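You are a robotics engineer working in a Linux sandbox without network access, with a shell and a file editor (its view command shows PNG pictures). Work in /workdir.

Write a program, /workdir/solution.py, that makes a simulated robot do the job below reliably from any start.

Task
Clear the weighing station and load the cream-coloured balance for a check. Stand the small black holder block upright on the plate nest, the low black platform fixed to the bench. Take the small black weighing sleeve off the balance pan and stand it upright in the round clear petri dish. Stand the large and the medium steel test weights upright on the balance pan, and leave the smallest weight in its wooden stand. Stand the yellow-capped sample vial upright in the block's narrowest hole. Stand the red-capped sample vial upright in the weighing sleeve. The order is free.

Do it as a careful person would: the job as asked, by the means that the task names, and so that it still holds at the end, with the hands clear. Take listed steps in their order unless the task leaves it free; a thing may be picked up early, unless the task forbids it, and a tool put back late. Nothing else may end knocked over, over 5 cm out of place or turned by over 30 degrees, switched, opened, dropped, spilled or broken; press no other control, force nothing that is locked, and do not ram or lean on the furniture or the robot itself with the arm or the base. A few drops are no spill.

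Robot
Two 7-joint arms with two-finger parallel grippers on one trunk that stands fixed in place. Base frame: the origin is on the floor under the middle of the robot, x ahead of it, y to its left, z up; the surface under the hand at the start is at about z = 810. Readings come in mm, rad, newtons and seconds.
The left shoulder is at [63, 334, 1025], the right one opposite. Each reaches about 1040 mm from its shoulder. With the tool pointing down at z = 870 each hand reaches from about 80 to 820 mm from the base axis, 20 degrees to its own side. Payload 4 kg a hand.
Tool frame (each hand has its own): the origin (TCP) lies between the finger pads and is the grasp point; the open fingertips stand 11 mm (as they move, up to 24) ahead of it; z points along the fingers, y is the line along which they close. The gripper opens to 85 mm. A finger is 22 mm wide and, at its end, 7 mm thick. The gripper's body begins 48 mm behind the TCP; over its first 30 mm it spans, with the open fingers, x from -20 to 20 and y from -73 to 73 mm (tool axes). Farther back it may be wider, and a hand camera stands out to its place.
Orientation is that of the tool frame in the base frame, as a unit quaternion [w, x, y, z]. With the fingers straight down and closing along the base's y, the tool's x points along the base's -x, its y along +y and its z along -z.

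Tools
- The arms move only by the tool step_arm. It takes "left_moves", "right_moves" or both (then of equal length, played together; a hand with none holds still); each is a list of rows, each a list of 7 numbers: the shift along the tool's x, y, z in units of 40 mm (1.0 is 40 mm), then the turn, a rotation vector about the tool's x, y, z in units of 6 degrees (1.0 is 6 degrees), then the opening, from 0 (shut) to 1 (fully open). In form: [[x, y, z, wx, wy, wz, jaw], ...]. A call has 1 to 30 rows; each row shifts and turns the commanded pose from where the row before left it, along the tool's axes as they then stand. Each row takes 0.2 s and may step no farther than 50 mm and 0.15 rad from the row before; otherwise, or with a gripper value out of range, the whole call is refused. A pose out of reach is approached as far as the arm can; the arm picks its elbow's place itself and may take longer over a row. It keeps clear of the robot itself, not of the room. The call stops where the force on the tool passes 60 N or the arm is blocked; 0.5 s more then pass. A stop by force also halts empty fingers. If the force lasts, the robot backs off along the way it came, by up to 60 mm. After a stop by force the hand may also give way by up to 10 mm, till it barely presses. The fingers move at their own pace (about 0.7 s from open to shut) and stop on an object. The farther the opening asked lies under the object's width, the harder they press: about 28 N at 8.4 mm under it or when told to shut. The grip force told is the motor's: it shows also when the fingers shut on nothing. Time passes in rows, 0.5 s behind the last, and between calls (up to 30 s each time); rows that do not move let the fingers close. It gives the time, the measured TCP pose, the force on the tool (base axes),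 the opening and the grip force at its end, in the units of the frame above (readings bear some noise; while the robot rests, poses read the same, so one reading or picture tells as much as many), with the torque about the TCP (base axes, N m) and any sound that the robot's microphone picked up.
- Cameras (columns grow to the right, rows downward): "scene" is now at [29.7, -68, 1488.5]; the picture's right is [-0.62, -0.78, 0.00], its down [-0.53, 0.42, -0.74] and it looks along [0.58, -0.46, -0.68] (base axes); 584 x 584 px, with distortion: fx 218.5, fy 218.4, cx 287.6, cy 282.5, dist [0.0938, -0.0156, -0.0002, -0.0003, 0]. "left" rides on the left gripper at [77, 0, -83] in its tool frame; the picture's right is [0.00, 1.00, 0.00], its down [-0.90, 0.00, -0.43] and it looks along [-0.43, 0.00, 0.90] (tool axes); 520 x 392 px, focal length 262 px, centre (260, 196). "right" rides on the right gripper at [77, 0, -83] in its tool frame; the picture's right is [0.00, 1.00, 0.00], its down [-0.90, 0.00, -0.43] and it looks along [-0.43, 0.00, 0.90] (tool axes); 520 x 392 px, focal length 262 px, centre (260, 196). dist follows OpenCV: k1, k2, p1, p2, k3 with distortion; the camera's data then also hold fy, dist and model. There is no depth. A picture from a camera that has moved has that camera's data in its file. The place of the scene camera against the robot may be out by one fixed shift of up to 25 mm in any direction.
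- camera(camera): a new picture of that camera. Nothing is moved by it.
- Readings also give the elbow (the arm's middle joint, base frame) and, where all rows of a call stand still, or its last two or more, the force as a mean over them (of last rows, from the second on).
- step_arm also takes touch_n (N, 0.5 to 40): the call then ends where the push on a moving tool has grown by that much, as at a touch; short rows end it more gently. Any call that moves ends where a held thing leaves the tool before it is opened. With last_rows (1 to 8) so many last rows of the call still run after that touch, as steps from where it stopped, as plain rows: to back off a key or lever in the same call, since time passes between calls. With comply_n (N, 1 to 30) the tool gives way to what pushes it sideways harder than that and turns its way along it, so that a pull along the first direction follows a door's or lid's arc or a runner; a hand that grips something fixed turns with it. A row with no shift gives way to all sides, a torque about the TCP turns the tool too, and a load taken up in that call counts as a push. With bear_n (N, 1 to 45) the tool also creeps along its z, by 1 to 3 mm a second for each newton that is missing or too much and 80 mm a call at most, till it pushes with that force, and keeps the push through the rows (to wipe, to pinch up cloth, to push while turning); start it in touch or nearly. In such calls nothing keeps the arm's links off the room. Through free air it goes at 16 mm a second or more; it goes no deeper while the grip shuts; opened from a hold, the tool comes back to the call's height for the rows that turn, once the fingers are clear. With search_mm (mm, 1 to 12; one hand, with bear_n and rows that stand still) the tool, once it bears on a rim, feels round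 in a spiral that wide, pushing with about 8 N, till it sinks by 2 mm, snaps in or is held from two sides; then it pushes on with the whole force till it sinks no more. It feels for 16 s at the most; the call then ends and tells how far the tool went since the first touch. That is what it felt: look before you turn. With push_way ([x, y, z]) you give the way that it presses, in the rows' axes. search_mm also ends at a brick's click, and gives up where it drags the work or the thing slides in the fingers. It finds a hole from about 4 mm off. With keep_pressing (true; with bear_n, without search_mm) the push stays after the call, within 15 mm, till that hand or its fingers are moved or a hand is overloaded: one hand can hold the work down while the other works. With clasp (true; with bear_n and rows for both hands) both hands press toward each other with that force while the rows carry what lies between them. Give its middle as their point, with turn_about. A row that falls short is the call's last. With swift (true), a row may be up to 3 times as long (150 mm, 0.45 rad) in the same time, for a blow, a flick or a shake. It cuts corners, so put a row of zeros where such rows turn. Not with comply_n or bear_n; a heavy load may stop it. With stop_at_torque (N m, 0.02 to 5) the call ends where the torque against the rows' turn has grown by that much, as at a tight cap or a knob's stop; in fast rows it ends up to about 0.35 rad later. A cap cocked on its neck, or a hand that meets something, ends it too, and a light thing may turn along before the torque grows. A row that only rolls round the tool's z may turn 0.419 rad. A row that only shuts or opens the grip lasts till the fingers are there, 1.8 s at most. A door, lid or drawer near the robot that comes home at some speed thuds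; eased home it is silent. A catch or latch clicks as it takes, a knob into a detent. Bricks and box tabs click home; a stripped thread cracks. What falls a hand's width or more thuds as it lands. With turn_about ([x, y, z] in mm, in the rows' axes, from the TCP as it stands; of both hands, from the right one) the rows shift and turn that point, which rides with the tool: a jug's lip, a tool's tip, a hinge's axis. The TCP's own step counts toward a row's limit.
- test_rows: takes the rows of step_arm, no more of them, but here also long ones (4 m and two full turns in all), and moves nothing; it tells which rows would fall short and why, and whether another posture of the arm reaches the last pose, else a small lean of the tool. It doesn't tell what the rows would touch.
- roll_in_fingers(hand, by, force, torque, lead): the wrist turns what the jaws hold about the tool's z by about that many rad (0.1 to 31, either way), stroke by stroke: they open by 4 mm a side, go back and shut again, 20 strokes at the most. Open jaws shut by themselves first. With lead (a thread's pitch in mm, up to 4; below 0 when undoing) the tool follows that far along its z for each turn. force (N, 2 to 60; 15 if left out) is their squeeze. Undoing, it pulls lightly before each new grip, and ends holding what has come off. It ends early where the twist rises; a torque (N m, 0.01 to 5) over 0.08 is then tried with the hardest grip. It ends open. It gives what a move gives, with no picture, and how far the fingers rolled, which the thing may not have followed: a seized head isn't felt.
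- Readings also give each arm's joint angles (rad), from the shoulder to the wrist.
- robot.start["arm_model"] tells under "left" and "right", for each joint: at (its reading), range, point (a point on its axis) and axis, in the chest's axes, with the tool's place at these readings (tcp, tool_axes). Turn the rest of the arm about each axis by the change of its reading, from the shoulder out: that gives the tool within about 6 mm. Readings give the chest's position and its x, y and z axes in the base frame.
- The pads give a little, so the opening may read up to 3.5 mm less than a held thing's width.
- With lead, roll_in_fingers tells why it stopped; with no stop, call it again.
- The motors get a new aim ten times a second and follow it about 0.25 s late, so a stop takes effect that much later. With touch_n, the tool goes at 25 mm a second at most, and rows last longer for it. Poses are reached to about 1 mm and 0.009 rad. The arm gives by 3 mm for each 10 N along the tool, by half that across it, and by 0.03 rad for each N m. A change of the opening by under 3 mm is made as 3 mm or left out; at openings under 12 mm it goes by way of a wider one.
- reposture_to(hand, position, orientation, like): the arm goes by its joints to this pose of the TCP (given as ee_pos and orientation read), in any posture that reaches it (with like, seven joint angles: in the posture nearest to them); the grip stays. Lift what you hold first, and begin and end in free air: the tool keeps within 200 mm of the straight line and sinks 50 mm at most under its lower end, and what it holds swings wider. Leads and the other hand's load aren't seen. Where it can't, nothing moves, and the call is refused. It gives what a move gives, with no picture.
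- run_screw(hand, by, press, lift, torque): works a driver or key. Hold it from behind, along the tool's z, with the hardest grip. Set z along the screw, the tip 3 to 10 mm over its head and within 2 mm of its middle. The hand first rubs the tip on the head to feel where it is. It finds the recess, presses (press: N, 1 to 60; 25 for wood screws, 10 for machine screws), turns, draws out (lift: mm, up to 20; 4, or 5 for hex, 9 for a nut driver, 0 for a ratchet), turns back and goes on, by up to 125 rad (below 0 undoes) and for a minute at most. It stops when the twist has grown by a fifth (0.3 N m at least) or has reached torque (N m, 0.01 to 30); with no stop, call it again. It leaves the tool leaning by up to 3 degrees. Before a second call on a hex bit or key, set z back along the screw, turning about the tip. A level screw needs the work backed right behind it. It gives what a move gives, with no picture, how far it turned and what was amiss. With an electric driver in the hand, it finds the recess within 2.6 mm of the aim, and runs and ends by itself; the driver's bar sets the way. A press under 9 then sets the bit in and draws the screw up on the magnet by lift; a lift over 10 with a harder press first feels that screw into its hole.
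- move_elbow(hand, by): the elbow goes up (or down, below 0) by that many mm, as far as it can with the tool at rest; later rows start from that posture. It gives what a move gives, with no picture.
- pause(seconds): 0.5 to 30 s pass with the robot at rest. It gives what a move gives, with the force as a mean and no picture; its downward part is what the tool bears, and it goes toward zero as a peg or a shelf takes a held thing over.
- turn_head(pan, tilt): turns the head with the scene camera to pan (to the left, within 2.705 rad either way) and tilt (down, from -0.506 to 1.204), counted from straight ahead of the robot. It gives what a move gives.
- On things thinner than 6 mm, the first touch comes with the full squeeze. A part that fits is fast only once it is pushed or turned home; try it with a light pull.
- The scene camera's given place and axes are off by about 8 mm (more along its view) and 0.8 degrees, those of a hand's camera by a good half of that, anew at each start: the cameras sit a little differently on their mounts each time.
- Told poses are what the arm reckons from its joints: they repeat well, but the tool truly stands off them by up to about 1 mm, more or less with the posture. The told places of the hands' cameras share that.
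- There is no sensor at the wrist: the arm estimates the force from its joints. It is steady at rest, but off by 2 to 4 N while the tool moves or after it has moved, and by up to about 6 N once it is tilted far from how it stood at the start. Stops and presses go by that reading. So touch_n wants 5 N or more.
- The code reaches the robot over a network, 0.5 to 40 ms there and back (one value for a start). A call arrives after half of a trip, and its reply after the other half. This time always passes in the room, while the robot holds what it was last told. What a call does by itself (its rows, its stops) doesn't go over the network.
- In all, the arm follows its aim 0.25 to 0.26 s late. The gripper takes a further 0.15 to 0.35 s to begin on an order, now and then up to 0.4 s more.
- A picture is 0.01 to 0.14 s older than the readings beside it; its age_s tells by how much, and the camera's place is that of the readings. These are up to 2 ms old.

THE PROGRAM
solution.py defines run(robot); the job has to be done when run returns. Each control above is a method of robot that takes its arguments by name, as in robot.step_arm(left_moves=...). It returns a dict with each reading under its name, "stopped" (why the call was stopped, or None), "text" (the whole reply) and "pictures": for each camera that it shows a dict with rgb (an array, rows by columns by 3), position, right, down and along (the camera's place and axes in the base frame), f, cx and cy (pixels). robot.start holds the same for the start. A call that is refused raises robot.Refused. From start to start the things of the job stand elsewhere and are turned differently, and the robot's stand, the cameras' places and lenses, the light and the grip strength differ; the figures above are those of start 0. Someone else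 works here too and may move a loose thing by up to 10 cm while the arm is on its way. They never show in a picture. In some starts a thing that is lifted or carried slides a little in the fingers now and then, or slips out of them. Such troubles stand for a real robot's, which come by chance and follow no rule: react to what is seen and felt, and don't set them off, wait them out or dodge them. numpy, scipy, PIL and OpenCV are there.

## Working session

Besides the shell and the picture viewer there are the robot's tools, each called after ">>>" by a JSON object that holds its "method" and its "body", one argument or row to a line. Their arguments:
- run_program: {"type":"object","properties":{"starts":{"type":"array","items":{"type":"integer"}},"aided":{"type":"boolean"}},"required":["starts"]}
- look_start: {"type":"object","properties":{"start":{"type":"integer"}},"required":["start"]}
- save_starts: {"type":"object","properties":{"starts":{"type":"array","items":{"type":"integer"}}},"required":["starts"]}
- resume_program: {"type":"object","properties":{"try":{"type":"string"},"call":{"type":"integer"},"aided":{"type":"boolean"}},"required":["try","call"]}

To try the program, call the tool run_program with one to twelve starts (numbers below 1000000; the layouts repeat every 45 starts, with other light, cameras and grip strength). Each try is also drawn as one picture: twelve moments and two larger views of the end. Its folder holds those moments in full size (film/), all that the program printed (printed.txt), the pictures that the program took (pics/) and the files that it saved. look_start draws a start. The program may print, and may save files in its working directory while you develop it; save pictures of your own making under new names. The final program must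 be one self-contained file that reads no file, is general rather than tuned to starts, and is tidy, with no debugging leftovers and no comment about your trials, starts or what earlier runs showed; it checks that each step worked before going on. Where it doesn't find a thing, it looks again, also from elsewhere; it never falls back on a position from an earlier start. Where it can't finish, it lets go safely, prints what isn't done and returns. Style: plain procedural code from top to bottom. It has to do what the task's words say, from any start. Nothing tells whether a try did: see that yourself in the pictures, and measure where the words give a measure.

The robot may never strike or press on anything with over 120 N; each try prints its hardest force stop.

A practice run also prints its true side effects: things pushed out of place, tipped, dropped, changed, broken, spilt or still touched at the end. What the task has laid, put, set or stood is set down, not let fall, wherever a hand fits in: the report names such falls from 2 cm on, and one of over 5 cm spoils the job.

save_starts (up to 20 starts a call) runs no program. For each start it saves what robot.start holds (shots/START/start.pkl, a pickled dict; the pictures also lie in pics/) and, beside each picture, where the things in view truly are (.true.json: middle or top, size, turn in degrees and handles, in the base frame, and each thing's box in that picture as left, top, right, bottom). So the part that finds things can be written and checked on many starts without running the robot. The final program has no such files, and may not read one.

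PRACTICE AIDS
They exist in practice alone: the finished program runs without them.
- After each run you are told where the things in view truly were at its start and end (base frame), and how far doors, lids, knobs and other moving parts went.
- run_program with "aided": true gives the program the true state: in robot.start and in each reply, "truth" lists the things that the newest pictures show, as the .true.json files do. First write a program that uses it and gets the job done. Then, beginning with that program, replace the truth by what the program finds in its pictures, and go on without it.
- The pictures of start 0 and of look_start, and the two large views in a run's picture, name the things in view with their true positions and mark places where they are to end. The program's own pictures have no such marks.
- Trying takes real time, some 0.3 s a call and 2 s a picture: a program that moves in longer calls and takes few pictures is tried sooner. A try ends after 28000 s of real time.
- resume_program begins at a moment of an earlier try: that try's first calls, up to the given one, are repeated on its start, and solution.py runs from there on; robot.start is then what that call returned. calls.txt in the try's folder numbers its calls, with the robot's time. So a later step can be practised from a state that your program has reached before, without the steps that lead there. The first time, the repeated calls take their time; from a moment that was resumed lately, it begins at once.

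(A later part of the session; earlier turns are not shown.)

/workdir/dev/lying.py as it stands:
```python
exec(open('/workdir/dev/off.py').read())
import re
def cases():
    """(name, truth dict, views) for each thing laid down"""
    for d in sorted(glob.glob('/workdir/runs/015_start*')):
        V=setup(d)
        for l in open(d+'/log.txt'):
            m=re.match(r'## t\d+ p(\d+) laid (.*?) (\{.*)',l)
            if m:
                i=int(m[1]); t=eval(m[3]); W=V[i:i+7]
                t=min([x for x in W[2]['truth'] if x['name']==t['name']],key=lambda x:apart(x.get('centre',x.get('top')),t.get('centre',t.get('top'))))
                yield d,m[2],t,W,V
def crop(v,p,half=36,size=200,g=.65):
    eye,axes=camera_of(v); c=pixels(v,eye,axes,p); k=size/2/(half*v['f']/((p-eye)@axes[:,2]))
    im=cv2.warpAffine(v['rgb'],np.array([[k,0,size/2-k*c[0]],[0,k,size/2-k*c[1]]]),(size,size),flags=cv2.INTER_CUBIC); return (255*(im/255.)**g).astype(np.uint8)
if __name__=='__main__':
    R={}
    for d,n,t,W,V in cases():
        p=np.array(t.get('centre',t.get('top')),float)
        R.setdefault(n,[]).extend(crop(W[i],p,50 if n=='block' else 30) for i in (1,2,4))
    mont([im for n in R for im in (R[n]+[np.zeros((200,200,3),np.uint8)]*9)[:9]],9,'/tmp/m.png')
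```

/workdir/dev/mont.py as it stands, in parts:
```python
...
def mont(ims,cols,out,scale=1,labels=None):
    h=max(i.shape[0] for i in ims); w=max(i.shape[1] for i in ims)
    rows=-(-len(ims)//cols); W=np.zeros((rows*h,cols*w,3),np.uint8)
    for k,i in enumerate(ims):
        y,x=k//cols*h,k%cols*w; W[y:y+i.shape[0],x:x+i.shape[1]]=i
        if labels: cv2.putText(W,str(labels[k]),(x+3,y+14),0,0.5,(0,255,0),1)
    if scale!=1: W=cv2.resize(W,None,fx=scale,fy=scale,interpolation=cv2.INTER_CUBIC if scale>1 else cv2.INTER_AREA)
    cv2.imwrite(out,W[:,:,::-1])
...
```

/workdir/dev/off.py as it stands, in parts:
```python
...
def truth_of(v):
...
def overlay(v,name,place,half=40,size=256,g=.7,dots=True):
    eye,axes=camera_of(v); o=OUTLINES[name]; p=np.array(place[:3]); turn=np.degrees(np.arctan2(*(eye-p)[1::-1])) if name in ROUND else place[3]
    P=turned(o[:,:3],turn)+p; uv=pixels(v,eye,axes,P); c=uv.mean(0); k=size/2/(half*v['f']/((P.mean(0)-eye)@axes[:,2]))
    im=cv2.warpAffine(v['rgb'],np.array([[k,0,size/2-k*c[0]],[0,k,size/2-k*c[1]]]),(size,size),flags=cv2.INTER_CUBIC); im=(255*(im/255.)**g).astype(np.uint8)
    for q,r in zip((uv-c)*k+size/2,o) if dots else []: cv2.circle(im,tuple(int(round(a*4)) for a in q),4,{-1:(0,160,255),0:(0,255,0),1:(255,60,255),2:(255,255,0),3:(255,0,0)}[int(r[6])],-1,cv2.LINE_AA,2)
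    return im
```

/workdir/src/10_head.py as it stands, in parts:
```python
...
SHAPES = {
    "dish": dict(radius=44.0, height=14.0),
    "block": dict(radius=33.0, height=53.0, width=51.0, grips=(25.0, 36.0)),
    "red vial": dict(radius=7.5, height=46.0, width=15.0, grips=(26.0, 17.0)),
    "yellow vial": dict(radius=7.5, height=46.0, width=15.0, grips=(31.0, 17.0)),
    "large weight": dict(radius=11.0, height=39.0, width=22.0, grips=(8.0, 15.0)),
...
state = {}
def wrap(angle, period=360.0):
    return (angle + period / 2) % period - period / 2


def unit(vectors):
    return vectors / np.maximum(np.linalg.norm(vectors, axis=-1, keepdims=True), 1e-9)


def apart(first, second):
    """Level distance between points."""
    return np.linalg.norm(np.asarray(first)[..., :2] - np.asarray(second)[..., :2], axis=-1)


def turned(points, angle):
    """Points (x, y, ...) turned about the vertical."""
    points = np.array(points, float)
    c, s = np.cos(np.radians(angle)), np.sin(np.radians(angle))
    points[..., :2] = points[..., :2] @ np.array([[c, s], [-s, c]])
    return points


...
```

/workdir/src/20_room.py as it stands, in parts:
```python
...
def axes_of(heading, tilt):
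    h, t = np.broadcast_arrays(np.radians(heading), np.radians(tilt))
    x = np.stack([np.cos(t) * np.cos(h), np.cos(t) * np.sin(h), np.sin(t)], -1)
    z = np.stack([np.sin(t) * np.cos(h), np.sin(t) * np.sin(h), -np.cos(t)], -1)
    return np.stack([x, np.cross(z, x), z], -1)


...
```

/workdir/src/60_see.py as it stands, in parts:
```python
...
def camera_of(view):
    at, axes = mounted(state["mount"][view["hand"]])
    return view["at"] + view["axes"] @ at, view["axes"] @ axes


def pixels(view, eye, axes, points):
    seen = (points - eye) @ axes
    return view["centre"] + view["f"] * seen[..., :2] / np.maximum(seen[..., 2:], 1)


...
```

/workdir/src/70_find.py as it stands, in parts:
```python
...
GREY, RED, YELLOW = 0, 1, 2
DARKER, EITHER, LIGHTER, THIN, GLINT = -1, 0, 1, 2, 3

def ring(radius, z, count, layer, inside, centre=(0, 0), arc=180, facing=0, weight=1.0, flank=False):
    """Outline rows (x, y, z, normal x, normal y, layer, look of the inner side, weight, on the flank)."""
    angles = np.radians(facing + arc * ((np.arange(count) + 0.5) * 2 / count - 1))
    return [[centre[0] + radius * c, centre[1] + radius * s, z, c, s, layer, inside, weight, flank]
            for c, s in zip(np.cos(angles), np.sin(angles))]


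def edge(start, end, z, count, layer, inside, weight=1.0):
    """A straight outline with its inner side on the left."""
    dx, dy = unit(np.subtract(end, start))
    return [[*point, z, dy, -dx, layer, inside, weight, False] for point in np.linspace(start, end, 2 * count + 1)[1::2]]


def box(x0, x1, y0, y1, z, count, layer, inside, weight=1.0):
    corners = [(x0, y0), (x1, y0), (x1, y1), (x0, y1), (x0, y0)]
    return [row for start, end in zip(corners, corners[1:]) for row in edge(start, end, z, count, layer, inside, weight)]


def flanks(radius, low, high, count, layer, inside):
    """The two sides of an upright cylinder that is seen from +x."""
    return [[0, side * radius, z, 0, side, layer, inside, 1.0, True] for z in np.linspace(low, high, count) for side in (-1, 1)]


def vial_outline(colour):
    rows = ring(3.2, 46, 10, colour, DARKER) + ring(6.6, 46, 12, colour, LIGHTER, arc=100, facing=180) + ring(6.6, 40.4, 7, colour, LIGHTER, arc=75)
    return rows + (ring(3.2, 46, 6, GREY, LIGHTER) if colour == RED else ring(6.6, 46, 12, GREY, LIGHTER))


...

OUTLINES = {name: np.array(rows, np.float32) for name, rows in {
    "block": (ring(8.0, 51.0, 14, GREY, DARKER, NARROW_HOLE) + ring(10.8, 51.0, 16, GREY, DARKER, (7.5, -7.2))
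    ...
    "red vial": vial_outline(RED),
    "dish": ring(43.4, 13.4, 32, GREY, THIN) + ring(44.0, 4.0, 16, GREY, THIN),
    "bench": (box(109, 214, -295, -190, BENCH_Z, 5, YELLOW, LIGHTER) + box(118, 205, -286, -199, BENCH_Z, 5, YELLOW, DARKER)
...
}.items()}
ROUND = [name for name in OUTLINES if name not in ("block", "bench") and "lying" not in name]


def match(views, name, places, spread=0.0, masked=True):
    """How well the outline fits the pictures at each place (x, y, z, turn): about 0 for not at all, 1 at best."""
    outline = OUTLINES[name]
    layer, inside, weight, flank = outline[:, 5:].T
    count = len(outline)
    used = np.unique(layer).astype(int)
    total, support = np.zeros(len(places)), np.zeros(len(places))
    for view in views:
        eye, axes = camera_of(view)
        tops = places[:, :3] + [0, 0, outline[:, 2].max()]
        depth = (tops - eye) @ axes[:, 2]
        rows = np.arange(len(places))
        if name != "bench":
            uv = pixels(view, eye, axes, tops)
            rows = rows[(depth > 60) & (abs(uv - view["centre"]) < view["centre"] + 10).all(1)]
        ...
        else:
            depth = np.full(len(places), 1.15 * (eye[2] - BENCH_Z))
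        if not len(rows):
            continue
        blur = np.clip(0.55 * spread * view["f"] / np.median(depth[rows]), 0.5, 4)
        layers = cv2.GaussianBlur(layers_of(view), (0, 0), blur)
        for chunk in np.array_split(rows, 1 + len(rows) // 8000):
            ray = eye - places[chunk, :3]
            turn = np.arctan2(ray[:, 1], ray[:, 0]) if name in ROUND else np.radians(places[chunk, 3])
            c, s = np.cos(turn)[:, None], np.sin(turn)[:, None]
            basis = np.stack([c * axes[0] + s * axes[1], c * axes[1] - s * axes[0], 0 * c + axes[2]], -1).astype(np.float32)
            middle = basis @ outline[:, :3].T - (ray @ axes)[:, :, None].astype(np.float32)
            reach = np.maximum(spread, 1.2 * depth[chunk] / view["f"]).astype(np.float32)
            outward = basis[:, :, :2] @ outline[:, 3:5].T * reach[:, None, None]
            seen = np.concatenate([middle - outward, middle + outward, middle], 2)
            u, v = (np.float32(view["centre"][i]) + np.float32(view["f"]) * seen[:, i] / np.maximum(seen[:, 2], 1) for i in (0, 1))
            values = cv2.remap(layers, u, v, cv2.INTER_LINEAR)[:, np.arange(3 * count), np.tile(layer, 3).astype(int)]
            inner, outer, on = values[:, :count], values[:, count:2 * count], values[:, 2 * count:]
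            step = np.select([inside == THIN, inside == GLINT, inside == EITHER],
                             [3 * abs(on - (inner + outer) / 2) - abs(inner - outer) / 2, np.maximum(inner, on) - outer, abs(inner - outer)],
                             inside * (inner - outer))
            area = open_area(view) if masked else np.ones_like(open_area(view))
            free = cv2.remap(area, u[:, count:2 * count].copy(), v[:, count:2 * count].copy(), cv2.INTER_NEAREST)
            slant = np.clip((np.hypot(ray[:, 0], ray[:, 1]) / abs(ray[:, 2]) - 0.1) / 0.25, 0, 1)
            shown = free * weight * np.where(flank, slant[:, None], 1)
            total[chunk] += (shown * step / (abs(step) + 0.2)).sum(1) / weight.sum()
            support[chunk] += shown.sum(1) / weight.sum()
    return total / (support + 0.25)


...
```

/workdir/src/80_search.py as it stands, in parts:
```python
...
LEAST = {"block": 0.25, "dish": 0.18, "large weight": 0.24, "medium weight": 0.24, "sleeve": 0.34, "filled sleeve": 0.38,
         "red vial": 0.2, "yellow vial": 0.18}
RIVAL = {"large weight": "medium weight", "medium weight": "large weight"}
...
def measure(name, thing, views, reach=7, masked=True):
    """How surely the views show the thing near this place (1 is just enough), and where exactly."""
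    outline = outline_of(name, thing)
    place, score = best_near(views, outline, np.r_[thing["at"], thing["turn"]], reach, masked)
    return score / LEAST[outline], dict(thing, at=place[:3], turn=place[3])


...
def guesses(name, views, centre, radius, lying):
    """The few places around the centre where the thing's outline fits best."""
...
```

View /tmp/m.png

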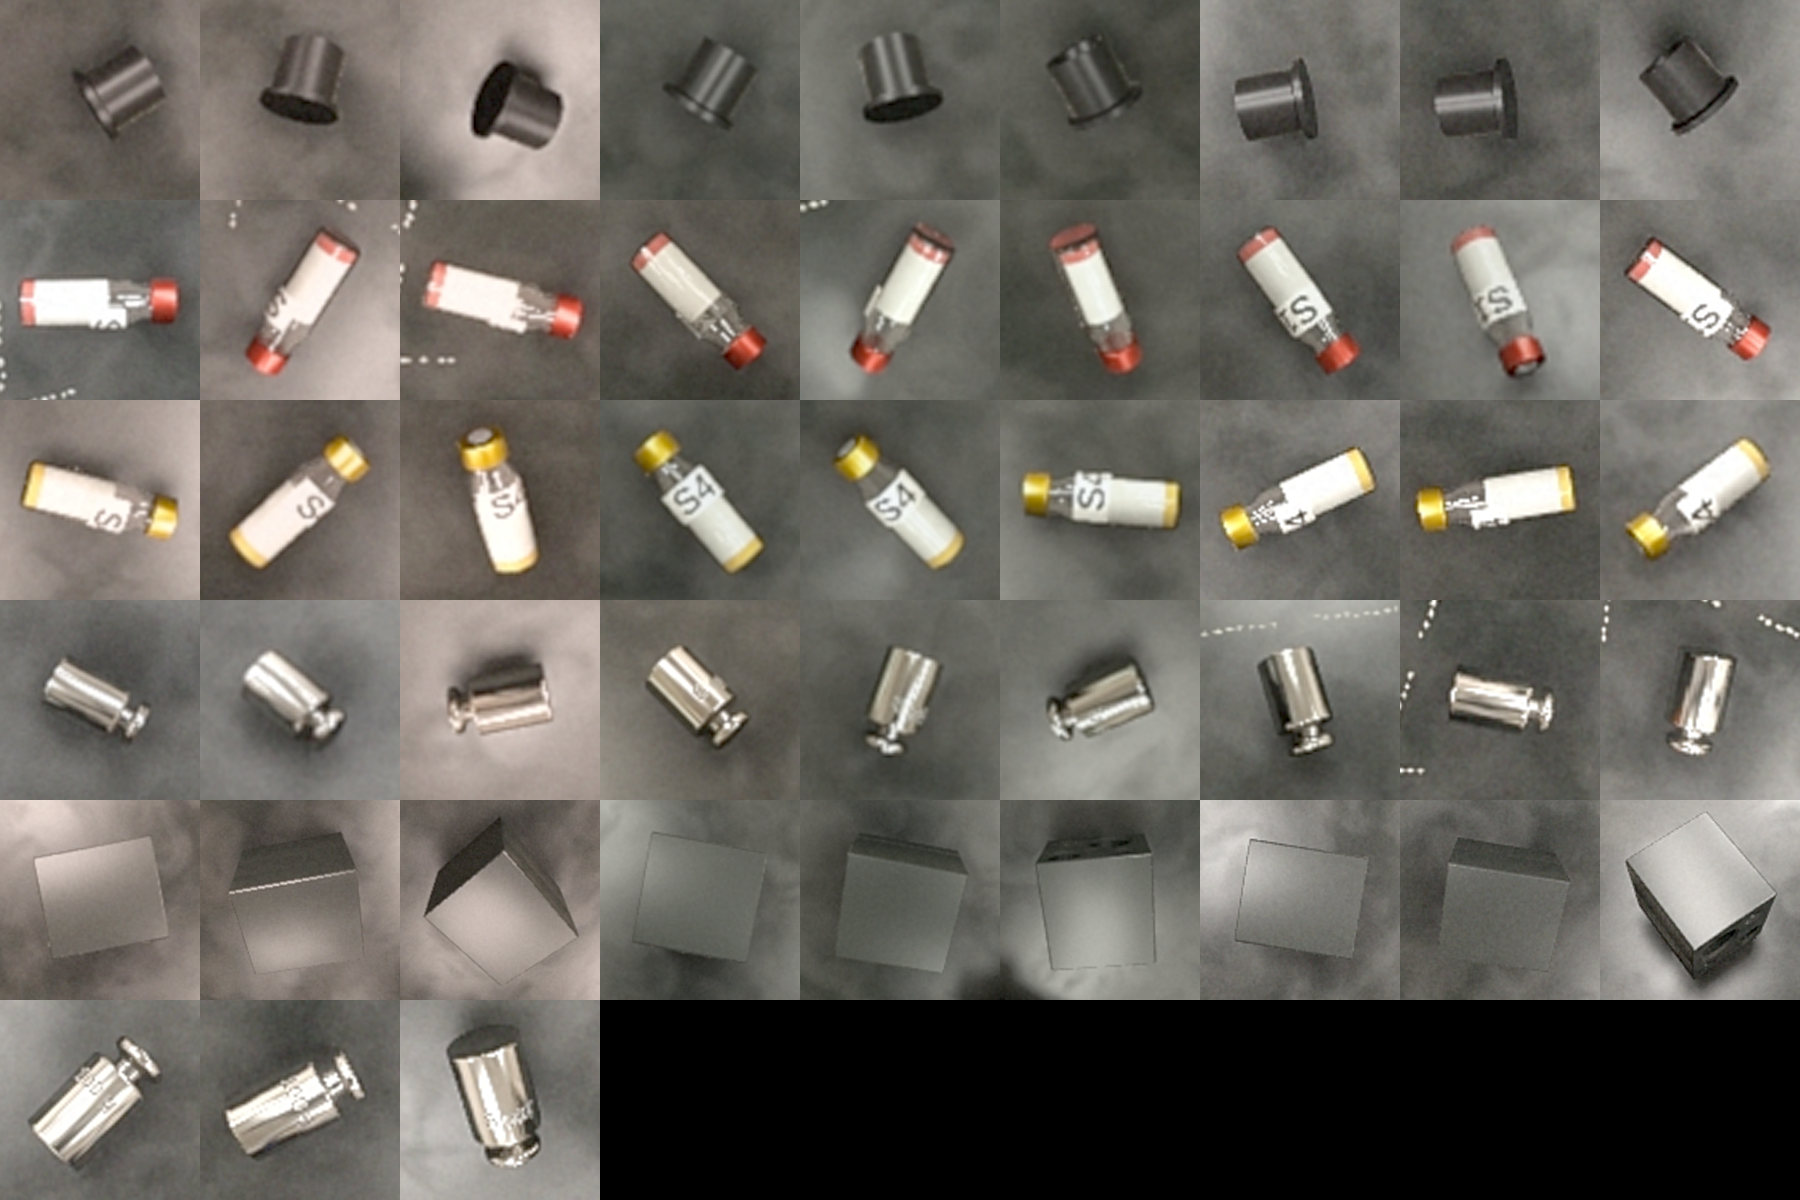

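```bash
cd /workdir; python3 - <<'E'
import re
p='src/70_find.py'; s=open(p).read()
s=s.replace('''def ring(radius, z, count, layer, inside, centre=(0, 0), arc=180, facing=0, weight=1.0, flank=False):
    """Outline rows (x, y, z, normal x, normal y, layer, look of the inner side, weight, on the flank)."""
    angles = np.radians(facing + arc * ((np.arange(count) + 0.5) * 2 / count - 1))
    return [[centre[0] + radius * c, centre[1] + radius * s, z, c, s, layer, inside, weight, flank]
            for c, s in zip(np.cos(angles), np.sin(angles))]


def edge(start, end, z, count, layer, inside, weight=1.0):
    """A straight outline with its inner side on the left."""
    dx, dy = unit(np.subtract(end, start))
    return [[*point, z, dy, -dx, layer, inside, weight, False] for point in np.linspace(start, end, 2 * count + 1)[1::2]]


def box(x0, x1, y0, y1, z, count, layer, inside, weight=1.0):
    corners = [(x0, y0), (x1, y0), (x1, y1), (x0, y1), (x0, y0)]
    return [row for start, end in zip(corners, corners[1:]) for row in edge(start, end, z, count, layer, inside, weight)]


def flanks(radius, low, high, count, layer, inside):
    """The two sides of an upright cylinder that is seen from +x."""
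    return [[0, side * radius, z, 0, side, layer, inside, 1.0, True] for z in np.linspace(low, high, count) for side in (-1, 1)]
''','''def ring(radius, z, count, layer, inside, centre=(0, 0), arc=180, facing=0, flank=False):
    """Outline rows (x, y, z, normal x, normal y, layer, look of the inner side, breadth, on the flank)."""
    angles = np.radians(facing + arc * ((np.arange(count) + 0.5) * 2 / count - 1))
    return [[centre[0] + radius * c, centre[1] + radius * s, z, c, s, layer, inside, 0, flank]
            for c, s in zip(np.cos(angles), np.sin(angles))]


def edge(start, end, z, count, layer, inside, breadth=0.0):
    """A straight outline with its inner side on the left."""
    dx, dy = unit(np.subtract(end, start))
    return [[*point, z, dy, -dx, layer, inside, breadth, False] for point in np.linspace(start, end, 2 * count + 1)[1::2]]


def box(x0, x1, y0, y1, z, count, layer, inside):
    corners = [(x0, y0), (x1, y0), (x1, y1), (x0, y1), (x0, y0)]
    return [row for start, end in zip(corners, corners[1:]) for row in edge(start, end, z, count, layer, inside)]


def flanks(radius, low, high, count, layer, inside):
    """The two sides of an upright cylinder that is seen from +x."""
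    return [[0, side * radius, z, 0, side, layer, inside, 0, True] for z in np.linspace(low, high, count) for side in (-1, 1)]


def sides(radius, start, end, count, layer, inside, breadth=0.0):
    """The two sides of a cylinder that lies along x and is seen from +z."""
    return (edge((start, -radius), (end, -radius), 0, count, layer, inside, breadth)
            + edge((end, radius), (start, radius), 0, count, layer, inside, breadth))


def hoop(radius, x, outward, count, layer, inside, breadth=0.0):
    """The near part of a circle round that cylinder."""
    return [[x, radius * np.sin(a), radius * np.cos(a), outward, 0, layer, inside, breadth, False] for a in np.linspace(-0.7, 0.7, count)]
''')
s=s.replace('''OUTLINES = {name''','''def lying_vial_outline(colour):
    return (sides(6.6, 17, 22.5, 4, colour, LIGHTER) + hoop(6.6, 16.5, -1, 5, colour, LIGHTER) + hoop(6.6, 23, 1, 4, colour, LIGHTER)
            + sides(7.3, -19, 2, 5, GREY, LIGHTER) + hoop(7.5, -19, 1, 5, colour, LIGHTER))


def lying_weight_outline(radius, height):
    return (sides(0.85 * radius, -0.48 * height, 0.18 * height, 8, GREY, LIGHTER, 0.35 * radius)
            + hoop(radius, -0.5 * height, -1, 6, GREY, LIGHTER, 1.2) + hoop(0.8 * radius, 0.49 * height, 1, 5, GREY, GLINT, 1.2)
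            + [[x * height, side * 0.8 * radius, 0, way, 0, GREY, GLINT, 1.2, False] for x, way in ((0.22, 1), (0.38, -1)) for side in (-1, 1)] * 2)


OUTLINES = {name''')
s=s.replace('''    "dish": ring(43.4''','''    "lying sleeve": (sides(9.75, -6, 10, 6, GREY, DARKER) + sides(12.3, -11, -8, 2, GREY, DARKER) + hoop(9.75, 11, 1, 6, GREY, EITHER)
                     + hoop(12.5, -11, -1, 6, GREY, EITHER) + [[-8, side * 11.5, 0, 1, 0, GREY, DARKER, 0, False] for side in (-1, 1)] * 2),
    "lying large weight": lying_weight_outline(11, 39),
    "lying medium weight": lying_weight_outline(9, 30),
    "lying yellow vial": lying_vial_outline(YELLOW),
    "lying red vial": lying_vial_outline(RED),
    "dish": ring(43.4''')
s=s.replace('''"lying" not in name]
''','''"lying" not in name]
AXIS_HEIGHT = {"lying " + name: min(shape["radius"], 11.3) for name, shape in SHAPES.items() if name not in ("block", "dish")}


def outline_axes(name, turns, rays):
    """The outline's axes at each place; that of a round thing is turned about its own axis to face the camera."""
    x = unit(rays * [1, 1, 0]) if name in ROUND else axes_of(turns, 0)[..., 0]
    z = unit(rays - x * (rays * x).sum(1, keepdims=True)) if name in AXIS_HEIGHT else 0 * x + [0, 0, 1]
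    return np.stack([x, np.cross(z, x), z], -1)
''')
s=s.replace('''    layer, inside, weight, flank = outline[:, 5:].T
    count = len(outline)
    used = np.unique(layer).astype(int)
''','''    layer, inside, breadth, flank = outline[:, 5:].T
    count, places = len(outline), places + [0, 0, AXIS_HEIGHT.get(name, 0), 0]
''')
s=s.replace('''            turn = np.arctan2(ray[:, 1], ray[:, 0]) if name in ROUND else np.radians(places[chunk, 3])
            c, s = np.cos(turn)[:, None], np.sin(turn)[:, None]
            basis = np.stack([c * axes[0] + s * axes[1], c * axes[1] - s * axes[0], 0 * c + axes[2]], -1).astype(np.float32)
''','''            basis = (axes.T @ outline_axes(name, places[chunk, 3], ray)).astype(np.float32)
''')
s=s.replace('''outward = basis[:, :, :2] @ outline[:, 3:5].T * reach[:, None, None]''','''outward = basis[:, :, :2] @ outline[:, 3:5].T * np.maximum(reach[:, None, None], breadth)''')
s=s.replace('''free * weight * np.where''','''free * np.where''').replace('''.sum(1) / weight.sum()''','''.sum(1) / count''')
open(p,'w').write(s)
p='src/80_search.py'; s=open(p).read()
s=s.replace('''"yellow vial": 0.18}''','''"yellow vial": 0.18, "lying sleeve": 0.3, "lying large weight": 0.3, "lying medium weight": 0.3,
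         "lying red vial": 0.3, "lying yellow vial": 0.3}''')
open(p,'w').write(s)
p='dev/off.py'; s=open(p).read()
s=s.replace('''turn=np.degrees(np.arctan2(*(eye-p)[1::-1])) if name in ROUND else place[3]
    P=turned(o[:,:3],turn)+p;''','''p=p+[0,0,AXIS_HEIGHT.get(name,0)]
    P=o[:,:3]@outline_axes(name,np.array([place[3]]),(eye-p)[None])[0].T+p;''')
open(p,'w').write(s)
E
cat > dev/lytest.py <<'E'
exec(open('/workdir/dev/lying.py').read().split("if __name__")[0])
ims=[]
for d,n,t,W,V in cases():
    if 'lying '+n not in OUTLINES or len(sys.argv)>1 and sys.argv[1] not in n: continue
    p=np.array(t.get('centre',t.get('top')),float); t0=time.time()
    G=guesses(n,W[5:7],p+[30,20,0],150,True); t1=time.time()-t0
    O=sorted((measure(n,g,W[5:7],3) for g in G),key=lambda o:-o[0]); L=LEAST['lying '+n]
    s,th=measure(n,O[0][1],W[1:5],7)
    flip=measure(n,dict(th,turn=th['turn']+180),W[1:3],7)[0]
    singles=[measure(n,th,[w],7) for w in W[:5]]
    print(d[-2:],n,'%.1fs'%t1,[(round(o[0]*L,2),int(apart(o[1]['at'],p)),int(wrap(o[1]['turn']-th['turn']))) for o in O],'close %.2f flip %.2f'%(s*L,flip*L),'err',turned(th['at'][:2]-p[:2],-th['turn']),
       '\n     singles',[(round(a*L,2),*np.round(turned(b['at'][:2]-th['at'][:2],-th['turn']),1).tolist(),int(wrap(b['turn']-th['turn']))) for a,b in singles])
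    ims+=[overlay(W[i],'lying '+n,np.r_[th['at'],th['turn']],half=50 if n=='block' else 28,size=200) for i in (1,2,4)]
mont(ims,9,'/tmp/m.png')
E
python3 dev/lytest.py 2>&1 | sed 's/np.float64//g'
```

```text
11 sleeve 0.9s [((0.44), 138, 3), ((0.42), 104, -84), ((0.41), 153, 16), ((0.38), 157, 174), ((0.36), 108, -149)] close 0.26 flip 0.47 err [ 90.7  105.71] 
     singles [((0.18), 0.9, -10.8, 6), ((0.0), 3.0, -12.0, -14), ((0.45), -1.2, -0.5, -6), ((0.24), -2.1, 2.7, 11), ((0.23), -0.7, -8.4, -8)]
11 red vial 0.7s [((0.55), 1, 0), ((0.41), 2, 176), ((0.33), 39, 159), ((0.26), 38, -142), ((0.21), 17, 52)] close 0.54 flip 0.34 err [0.12 0.13] 
     singles [((0.34), 1.6, -0.4, 0), ((0.54), -0.9, -0.4, 1), ((0.46), 0.6, 0.2, 0), ((0.42), 0.2, -1.2, 3), ((0.53), 0.2, 0.0, 1)]
11 yellow vial 0.8s [((0.59), 0, 0), ((0.44), 2, 177), ((0.28), 39, 177), ((0.21), 37, 146), ((0.18), 15, -42)] close 0.63 flip 0.41 err [ 0.27 -0.07] 
     singles [((0.44), 2.7, 0.3, 0), ((0.53), -0.8, -0.3, -1), ((0.56), -0.4, 0.0, 0), ((0.57), 0.2, -0.2, 0), ((0.57), 0.8, 0.4, 0)]
11 medium weight 0.8s [((0.49), 106, 0), ((0.47), 1, -34), ((0.46), 109, 179), ((0.42), 2, 157), ((0.34), 111, 145)] close 0.49 flip 0.42 err [-107.23  -21.6 ] 
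     singles [((0.39), 3.2, 0.8, 7), ((0.36), 5.0, -0.6, 0), ((0.46), 0.3, -0.5, -3), ((0.47), 3.3, -0.5, -1), ((0.55), 1.9, -0.1, -10)]
23 sleeve 1.0s [((0.55), 8, 0), ((0.45), 147, -160), ((0.44), 156, 50), ((0.44), 103, 117), ((0.35), 99, -108)] close 0.45 flip 0.36 err [ 7.93 -0.43] 
     singles [((0.44), 2.3, 0.8, 1), ((0.42), 0.1, 0.1, 1), ((0.48), 0.9, -0.2, 0), ((0.49), -1.0, -0.3, 3), ((0.34), 3.6, -2.0, 4)]
23 red vial 0.9s [((0.61), 0, 0), ((0.45), 2, 179), ((0.34), 39, 179), ((0.24), 15, 44), ((0.22), 31, -103)] close 0.61 flip 0.40 err [ 0.14 -0.37] 
     singles [((0.37), 2.3, 0.3, 0), ((0.57), 0.1, -0.3, 0), ((0.49), 0.2, 0.2, 0), ((0.53), -0.1, 0.1, 0), ((0.5), -0.3, -0.2, 1)]
23 yellow vial 1.0s [((0.63), 0, 0), ((0.49), 2, -178), ((0.32), 38, -162), ((0.3), 37, 155), ((0.24), 18, -57)] close 0.63 flip 0.44 err [0.13 0.35] 
     singles [((0.45), 0.9, 0.3, 0), ((0.59), 0.0, 0.4, 0), ((0.56), 0.4, -0.0, 0), ((0.49), 0.2, 0.2, 0), ((0.57), -0.8, -0.6, 0)]
23 medium weight 1.1s [((0.56), 1, 0), ((0.46), 114, -122), ((0.44), 117, -145), ((0.42), 148, 18), ((0.37), 151, -180)] close 0.57 flip 0.49 err [-0.27  0.57] 
     singles [((0.35), -5.5, 1.8, 6), ((0.6), -0.2, -0.1, 0), ((0.58), 0.6, -0.0, 5), ((0.44), -0.9, -0.1, -2), ((0.45), 0.2, 0.1, 0)]
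t6 sleeve 0.9s [((0.41), 12, -1), ((0.4), 63, 174), ((0.39), 161, -174), ((0.38), 62, -72), ((0.35), 118, 25)] close 0.34 flip 0.30 err [ 9.6  -6.87] 
     singles [((0.31), 4.8, 1.7, 0), ((0.39), 0.3, -1.3, -2), ((0.37), -0.0, 0.3, 1), ((0.34), 0.2, 4.3, 7), ((0.31), 0.8, 0.4, 7)]
t6 red vial 0.7s [((0.66), 0, 0), ((0.48), 1, -179), ((0.36), 38, 161), ((0.31), 37, -144), ((0.21), 32, 107)] close 0.63 flip 0.38 err [ 0.06 -0.17] 
     singles [((0.42), 3.2, 0.1, 0), ((0.57), 0.3, -0.3, 0), ((0.53), 0.9, -0.4, 0), ((0.6), -0.4, 0.3, 0), ((0.52), -0.8, -0.0, 0)]
t6 yellow vial 0.9s [((0.64), 0, 0), ((0.46), 1, -177), ((0.33), 39, -155), ((0.33), 38, 159), ((0.22), 23, -71)] close 0.64 flip 0.43 err [ 1.04 -0.45] 
     singles [((0.46), 1.3, 0.5, 0), ((0.59), -0.3, 0.0, 0), ((0.59), 0.3, -0.3, 0), ((0.44), -0.3, 0.0, 0), ((0.57), 0.4, 0.2, 0)]
t6 large weight 0.9s [((0.6), 0, -6), ((0.51), 9, -178), ((0.36), 9, 153), ((0.35), 116, 9), ((0.34), 146, 29)] close 0.60 flip 0.50 err [-1.34  0.07] 
     singles [((0.45), -7.5, 0.6, -3), ((0.53), 1.0, 1.3, 8), ((0.61), 1.3, 0.4, 2), ((0.6), 0.2, -0.2, 0), ((0.47), 0.1, -1.4, 4)]
t6 medium weight 0.9s [((0.58), 95, 5), ((0.57), 95, 177), ((0.4), 95, 156), ((0.39), 96, -24), ((0.3), 93, -128)] close 0.58 flip 0.62 err [ 86.61 -42.65] 
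     singles [((0.5), 4.1, -0.8, 2), ((0.58), -0.4, -0.6, 3), ((0.52), -0.8, 1.4, 7), ((0.57), 0.2, -0.2, -2), ((0.49), 1.0, -0.3, 0)]
```

View /tmp/m.png

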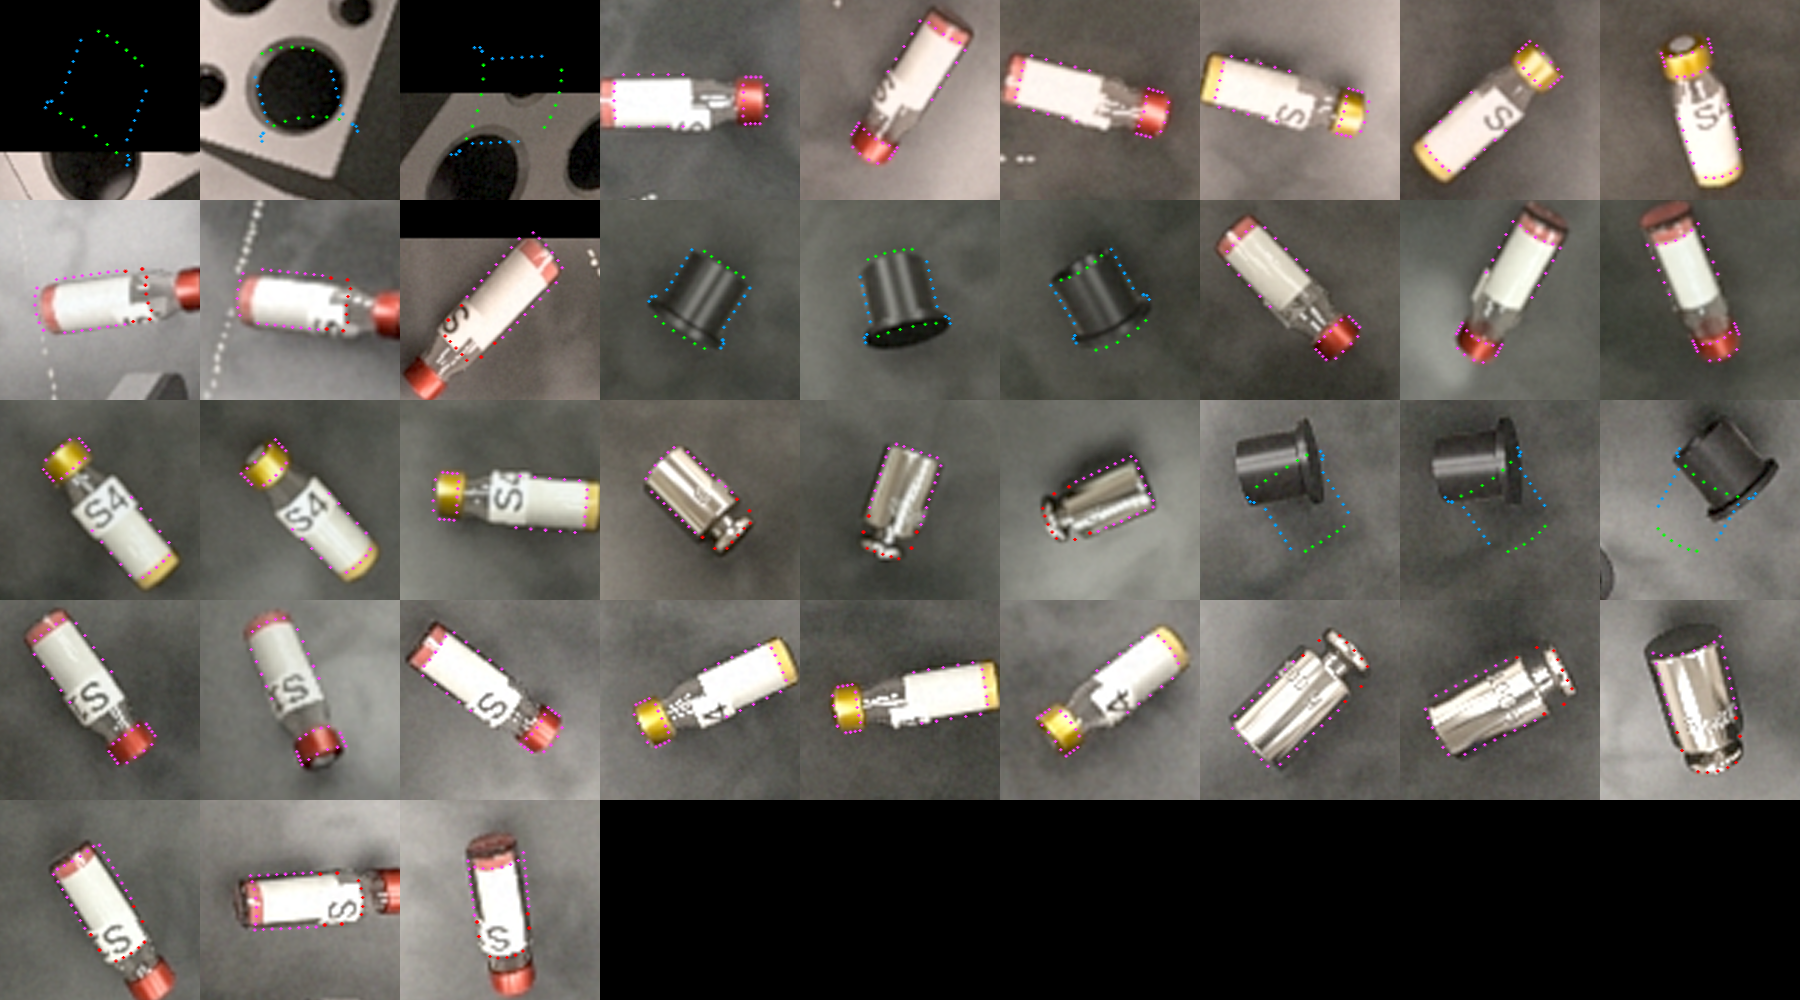

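```bash
cd /workdir; cat > dev/lyrect.py <<'E'
exec(open('/workdir/dev/lying.py').read().split("if __name__")[0])
def true_lying(n,t,W):
    p=np.array(t.get('centre',t.get('top')),float); T=np.arange(0,360,3.)
    P=np.array([[*(p[:2]+turned([8*(n=='sleeve'),0],a)),810,a] for a in T])
    sc=match(W[1:5],'lying '+n,P,1.0); b=P[sc.argmax()]
    return dict(at=b[:3],turn=b[3],lying=True)
if __name__=='__main__':
  ims=[]
  for d,n,t,W,V in cases():
    if n!='sleeve' and 'weight' not in n: continue
    th=true_lying(n,t,W); print(n,th)
    for v in W:
        eye,axes=camera_of(v); p=th['at']+[0,0,AXIS_HEIGHT['lying '+n]]; A=outline_axes('lying '+n,np.array([th['turn']]),(eye-p)[None])[0]
        x,y=np.meshgrid(np.linspace(-25,25,250),np.linspace(20,-20,200))
        im=cv2.remap(v['rgb'],*np.float32(pixels(v,eye,axes,p+x[...,None]*A[:,0]+y[...,None]*A[:,1])).transpose(2,0,1),cv2.INTER_CUBIC)
        im=(255*(im/255.)**.65).astype(np.uint8); im[::25,::25]=(255,0,0); im[1::25,::25]=(255,0,0); ims.append(im)
  mont(ims,7,'/tmp/m.png')
E
python3 dev/lyrect.py
```

```text
sleeve {'at': array([ 497., -600.,  810.]), 'turn': np.float64(270.0), 'lying': True}
medium weight {'at': array([ 300., -360.,  810.]), 'turn': np.float64(141.0), 'lying': True}
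sleeve {'at': array([ 448.63, -549.13,  810.  ]), 'turn': np.float64(297.0), 'lying': True}
medium weight {'at': array([ 551., -396.,  810.]), 'turn': np.float64(156.0), 'lying': True}
sleeve {'at': array([537.97, 595.22, 810.  ]), 'turn': np.float64(129.0), 'lying': True}
large weight {'at': array([445., 699., 810.]), 'turn': np.float64(336.0), 'lying': True}
medium weight {'at': array([397., 455., 810.]), 'turn': np.float64(273.0), 'lying': True}
```

View /tmp/m.png

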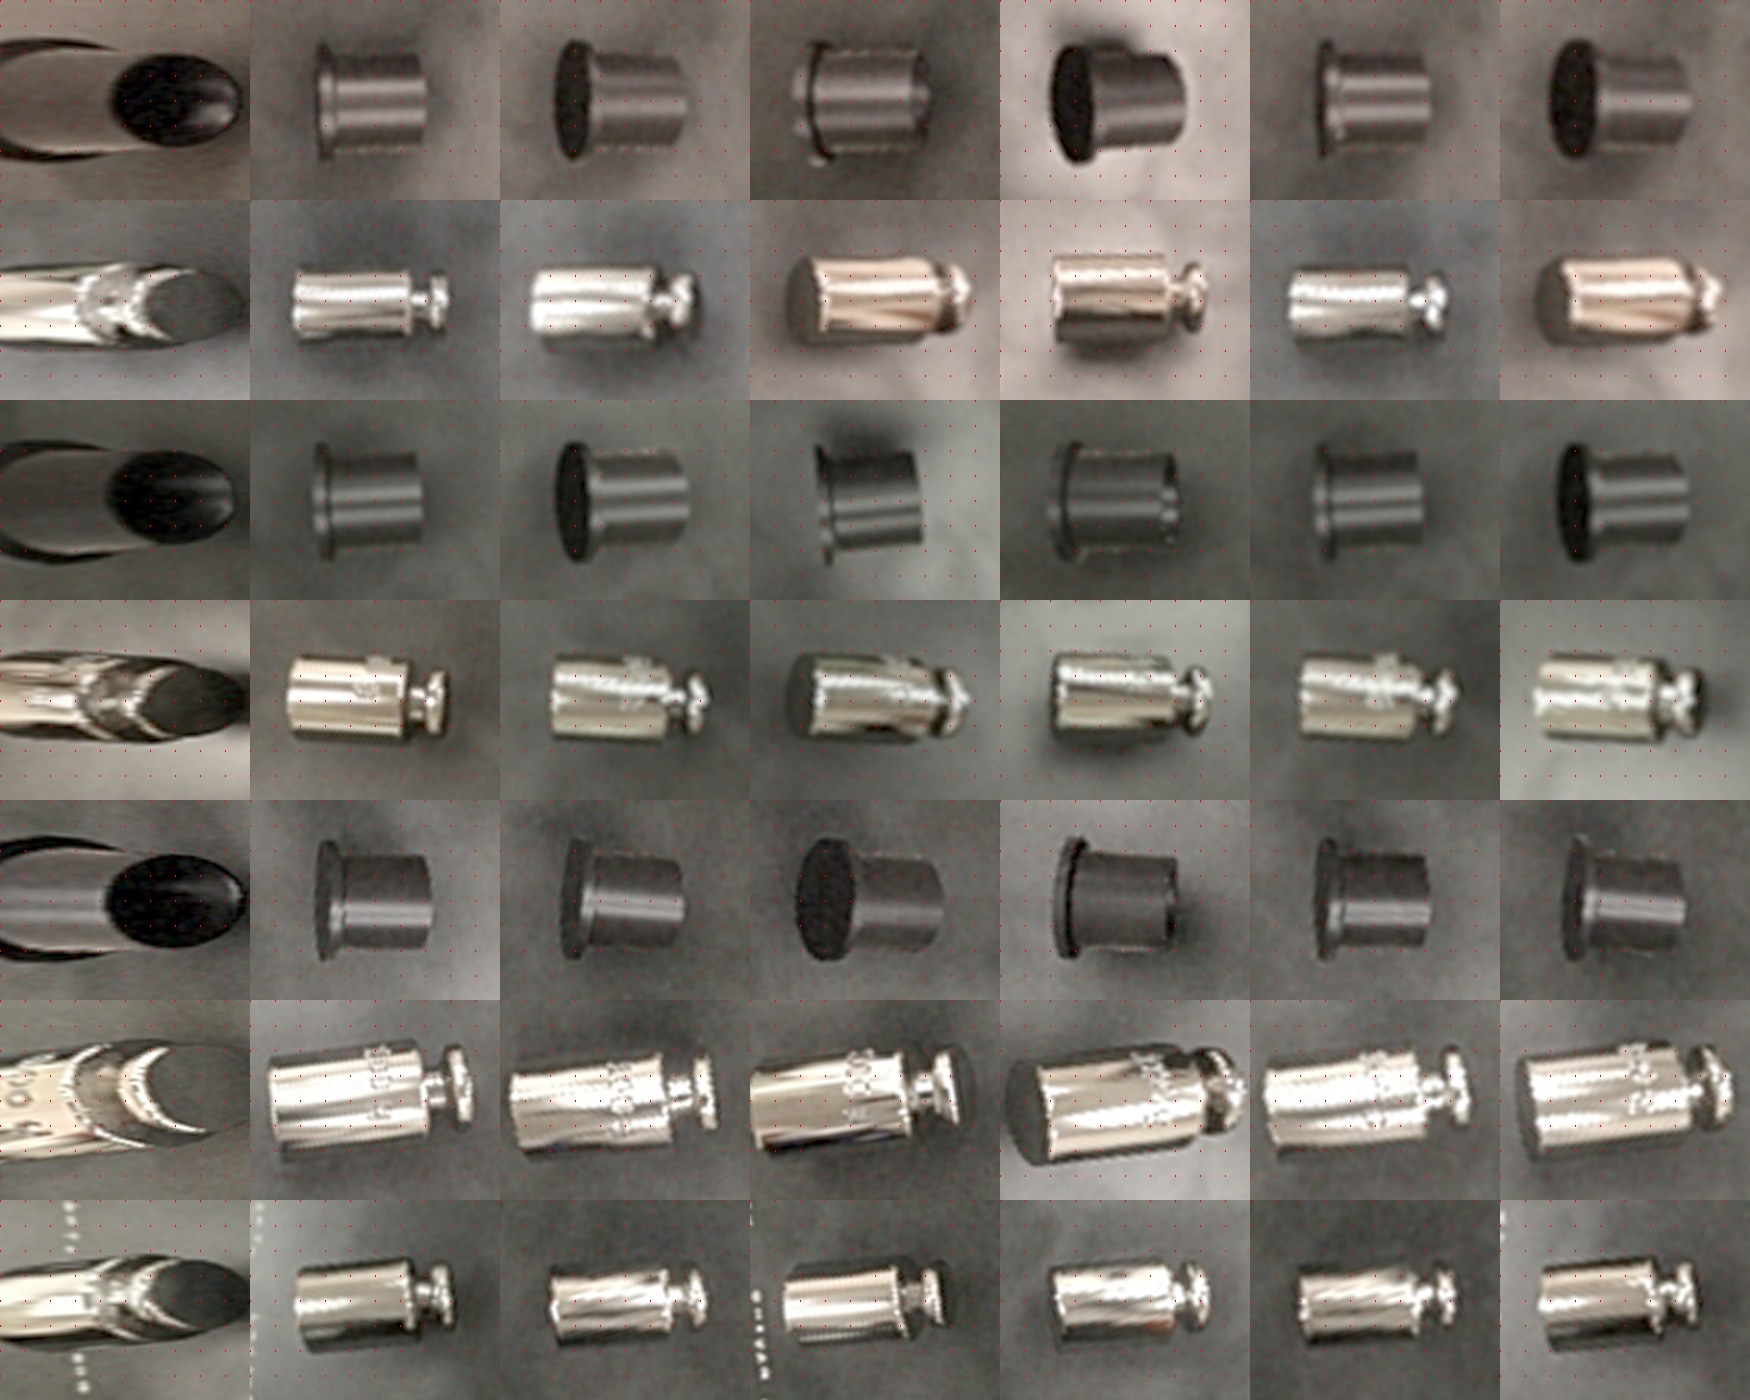

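```bash
cd /workdir; python3 - <<'E'
p='src/70_find.py'; s=open(p).read()
a=s.index('def hoop('); b=s.index('def vial_outline')
s=s[:a]+'''def hoop(radius, x, outward, count, layer, inside, breadth=0.0, arc=(5, 40)):
    """Two near parts of a circle round that cylinder."""
    return [[x, side * radius * np.sin(angle), radius * np.cos(angle), outward, 0, layer, inside, breadth, False]
            for angle in np.radians(np.linspace(*arc, count)) for side in (-1, 1)]


'''+s[b:]
a=s.index('def lying_vial_outline('); b=s.index('OUTLINES = {')
s=s[:a]+'''def lying_vial_outline(colour):
    return (sides(6.6, 17, 22.5, 4, colour, LIGHTER) + hoop(6.6, 16.5, -1, 3, colour, LIGHTER) + hoop(6.6, 23, 1, 2, colour, LIGHTER)
            + sides(7.3, -19, 2, 5, GREY, LIGHTER) + hoop(7.5, -19, 1, 2, colour, LIGHTER))


def lying_weight_outline(radius, height):
    return (sides(0.85 * radius, -0.5 * height, 0.24 * height, 6, GREY, LIGHTER, 0.35 * radius)
            + hoop(radius, -0.51 * height, -1, 3, GREY, LIGHTER, 1.2) + hoop(radius, 0.255 * height, 1, 3, GREY, LIGHTER, 1.5, (32, 55))
            + sides(0.35 * radius, 0.28 * height, 0.35 * height, 2, GREY, LIGHTER, 2)
            + hoop(0.75 * radius, 0.37 * height, -1, 2, GREY, LIGHTER, 1.5, (35, 55)) + hoop(0.75 * radius, 0.5 * height, 1, 2, GREY, LIGHTER, 1.5))


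'''+s[b:]
a=s.index('    "lying sleeve": ('); b=s.index('    "lying large weight"')
s=s[:a]+'''    "lying sleeve": (sides(9.75, -6.5, 11, 5, GREY, DARKER) + sides(12.3, -10.5, -8.5, 3, GREY, DARKER) + hoop(9.75, 11, 1, 3, GREY, EITHER, arc=(10, 65))
                     + hoop(12.3, -11, -1, 3, GREY, EITHER, arc=(10, 65)) + hoop(11.8, -8.2, 1, 3, GREY, DARKER, arc=(72, 88))),
'''+s[b:]
open(p,'w').write(s)
p='dev/lytest.py'; s=open(p).read()
s=s.replace("t0=time.time()","t0=time.time()\n    state['things']={k:dict(at=x[:3],turn=x[3],lying=x[4]>45) for w in W for k,x in truth_of(w).items() if k!=n}\n    for w in W:\n        for j,x in enumerate(w['truth']):\n            if x.get('tilt',0)>45 and apart(x['centre'],p)>5: state['things'][{'sample vial':'red vial' if n!='red vial' else 'yellow vial'}.get(x['name'],NAMES.get(x['name']))]=dict(at=np.r_[x['centre'][:2],810],turn=0,lying=True)")
s=s.replace("for i in (1,2,4)]","for i in (1,2,4)]+[overlay(W[5],'lying '+n,np.r_[o[1]['at'],o[1]['turn']],half=40,size=200) for o in O]").replace("mont(ims,9","mont(ims,8")
open(p,'w').write(s)
E
python3 dev/lytest.py weight 2>&1 | sed 's/np.float64//g'; python3 dev/lytest.py sleeve 2>&1 | sed 's/np.float64//g'
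```

```text
Traceback (most recent call last):
  File "/workdir/dev/lytest.py", line 10, in <module>
    G=guesses(n,W[5:7],p+[30,20,0],150,True); t1=time.time()-t0
  File "<string>", line 1085, in guesses
  File "<string>", line 1077, in resting_spots
KeyError: None
11 sleeve 1.0s [((0.5), 161, -2), ((0.41), 168, 53), ((0.4), 104, -101), ((0.39), 158, -172), ((0.36), 113, -88)] close 0.35 flip 0.42 err [-112.04  123.73] 
     singles [((0.33), -7.8, 0.0, 5), ((0.46), 3.1, 0.6, 8), ((0.0), -0.9, -12.3, -14), ((0.41), 0.3, 1.1, -1), ((0.36), 5.4, 1.2, 12)]
23 sleeve 1.0s [((0.56), 7, 0), ((0.49), 147, -162), ((0.47), 113, -76), ((0.45), 113, 84), ((0.37), 147, 21)] close 0.44 flip 0.31 err [ 7.41 -0.62] 
     singles [((0.4), 2.8, 0.4, 0), ((0.44), 0.4, 0.2, 0), ((0.48), -0.1, 0.1, -1), ((0.49), -0.3, -0.3, 3), ((0.34), 0.3, -0.7, -6)]
t6 sleeve 1.0s [((0.44), 78, 13), ((0.43), 12, 40), ((0.4), 65, -84), ((0.38), 7, -172), ((0.35), 121, 54)] close 0.32 flip 0.35 err [76.07 20.83] 
     singles [((0.28), -8.8, -4.7, 2), ((0.44), -0.8, -0.4, -12), ((0.42), -4.7, -0.4, -12), ((0.38), -0.1, -1.0, -2), ((0.39), -6.0, -2.1, 12)]
```

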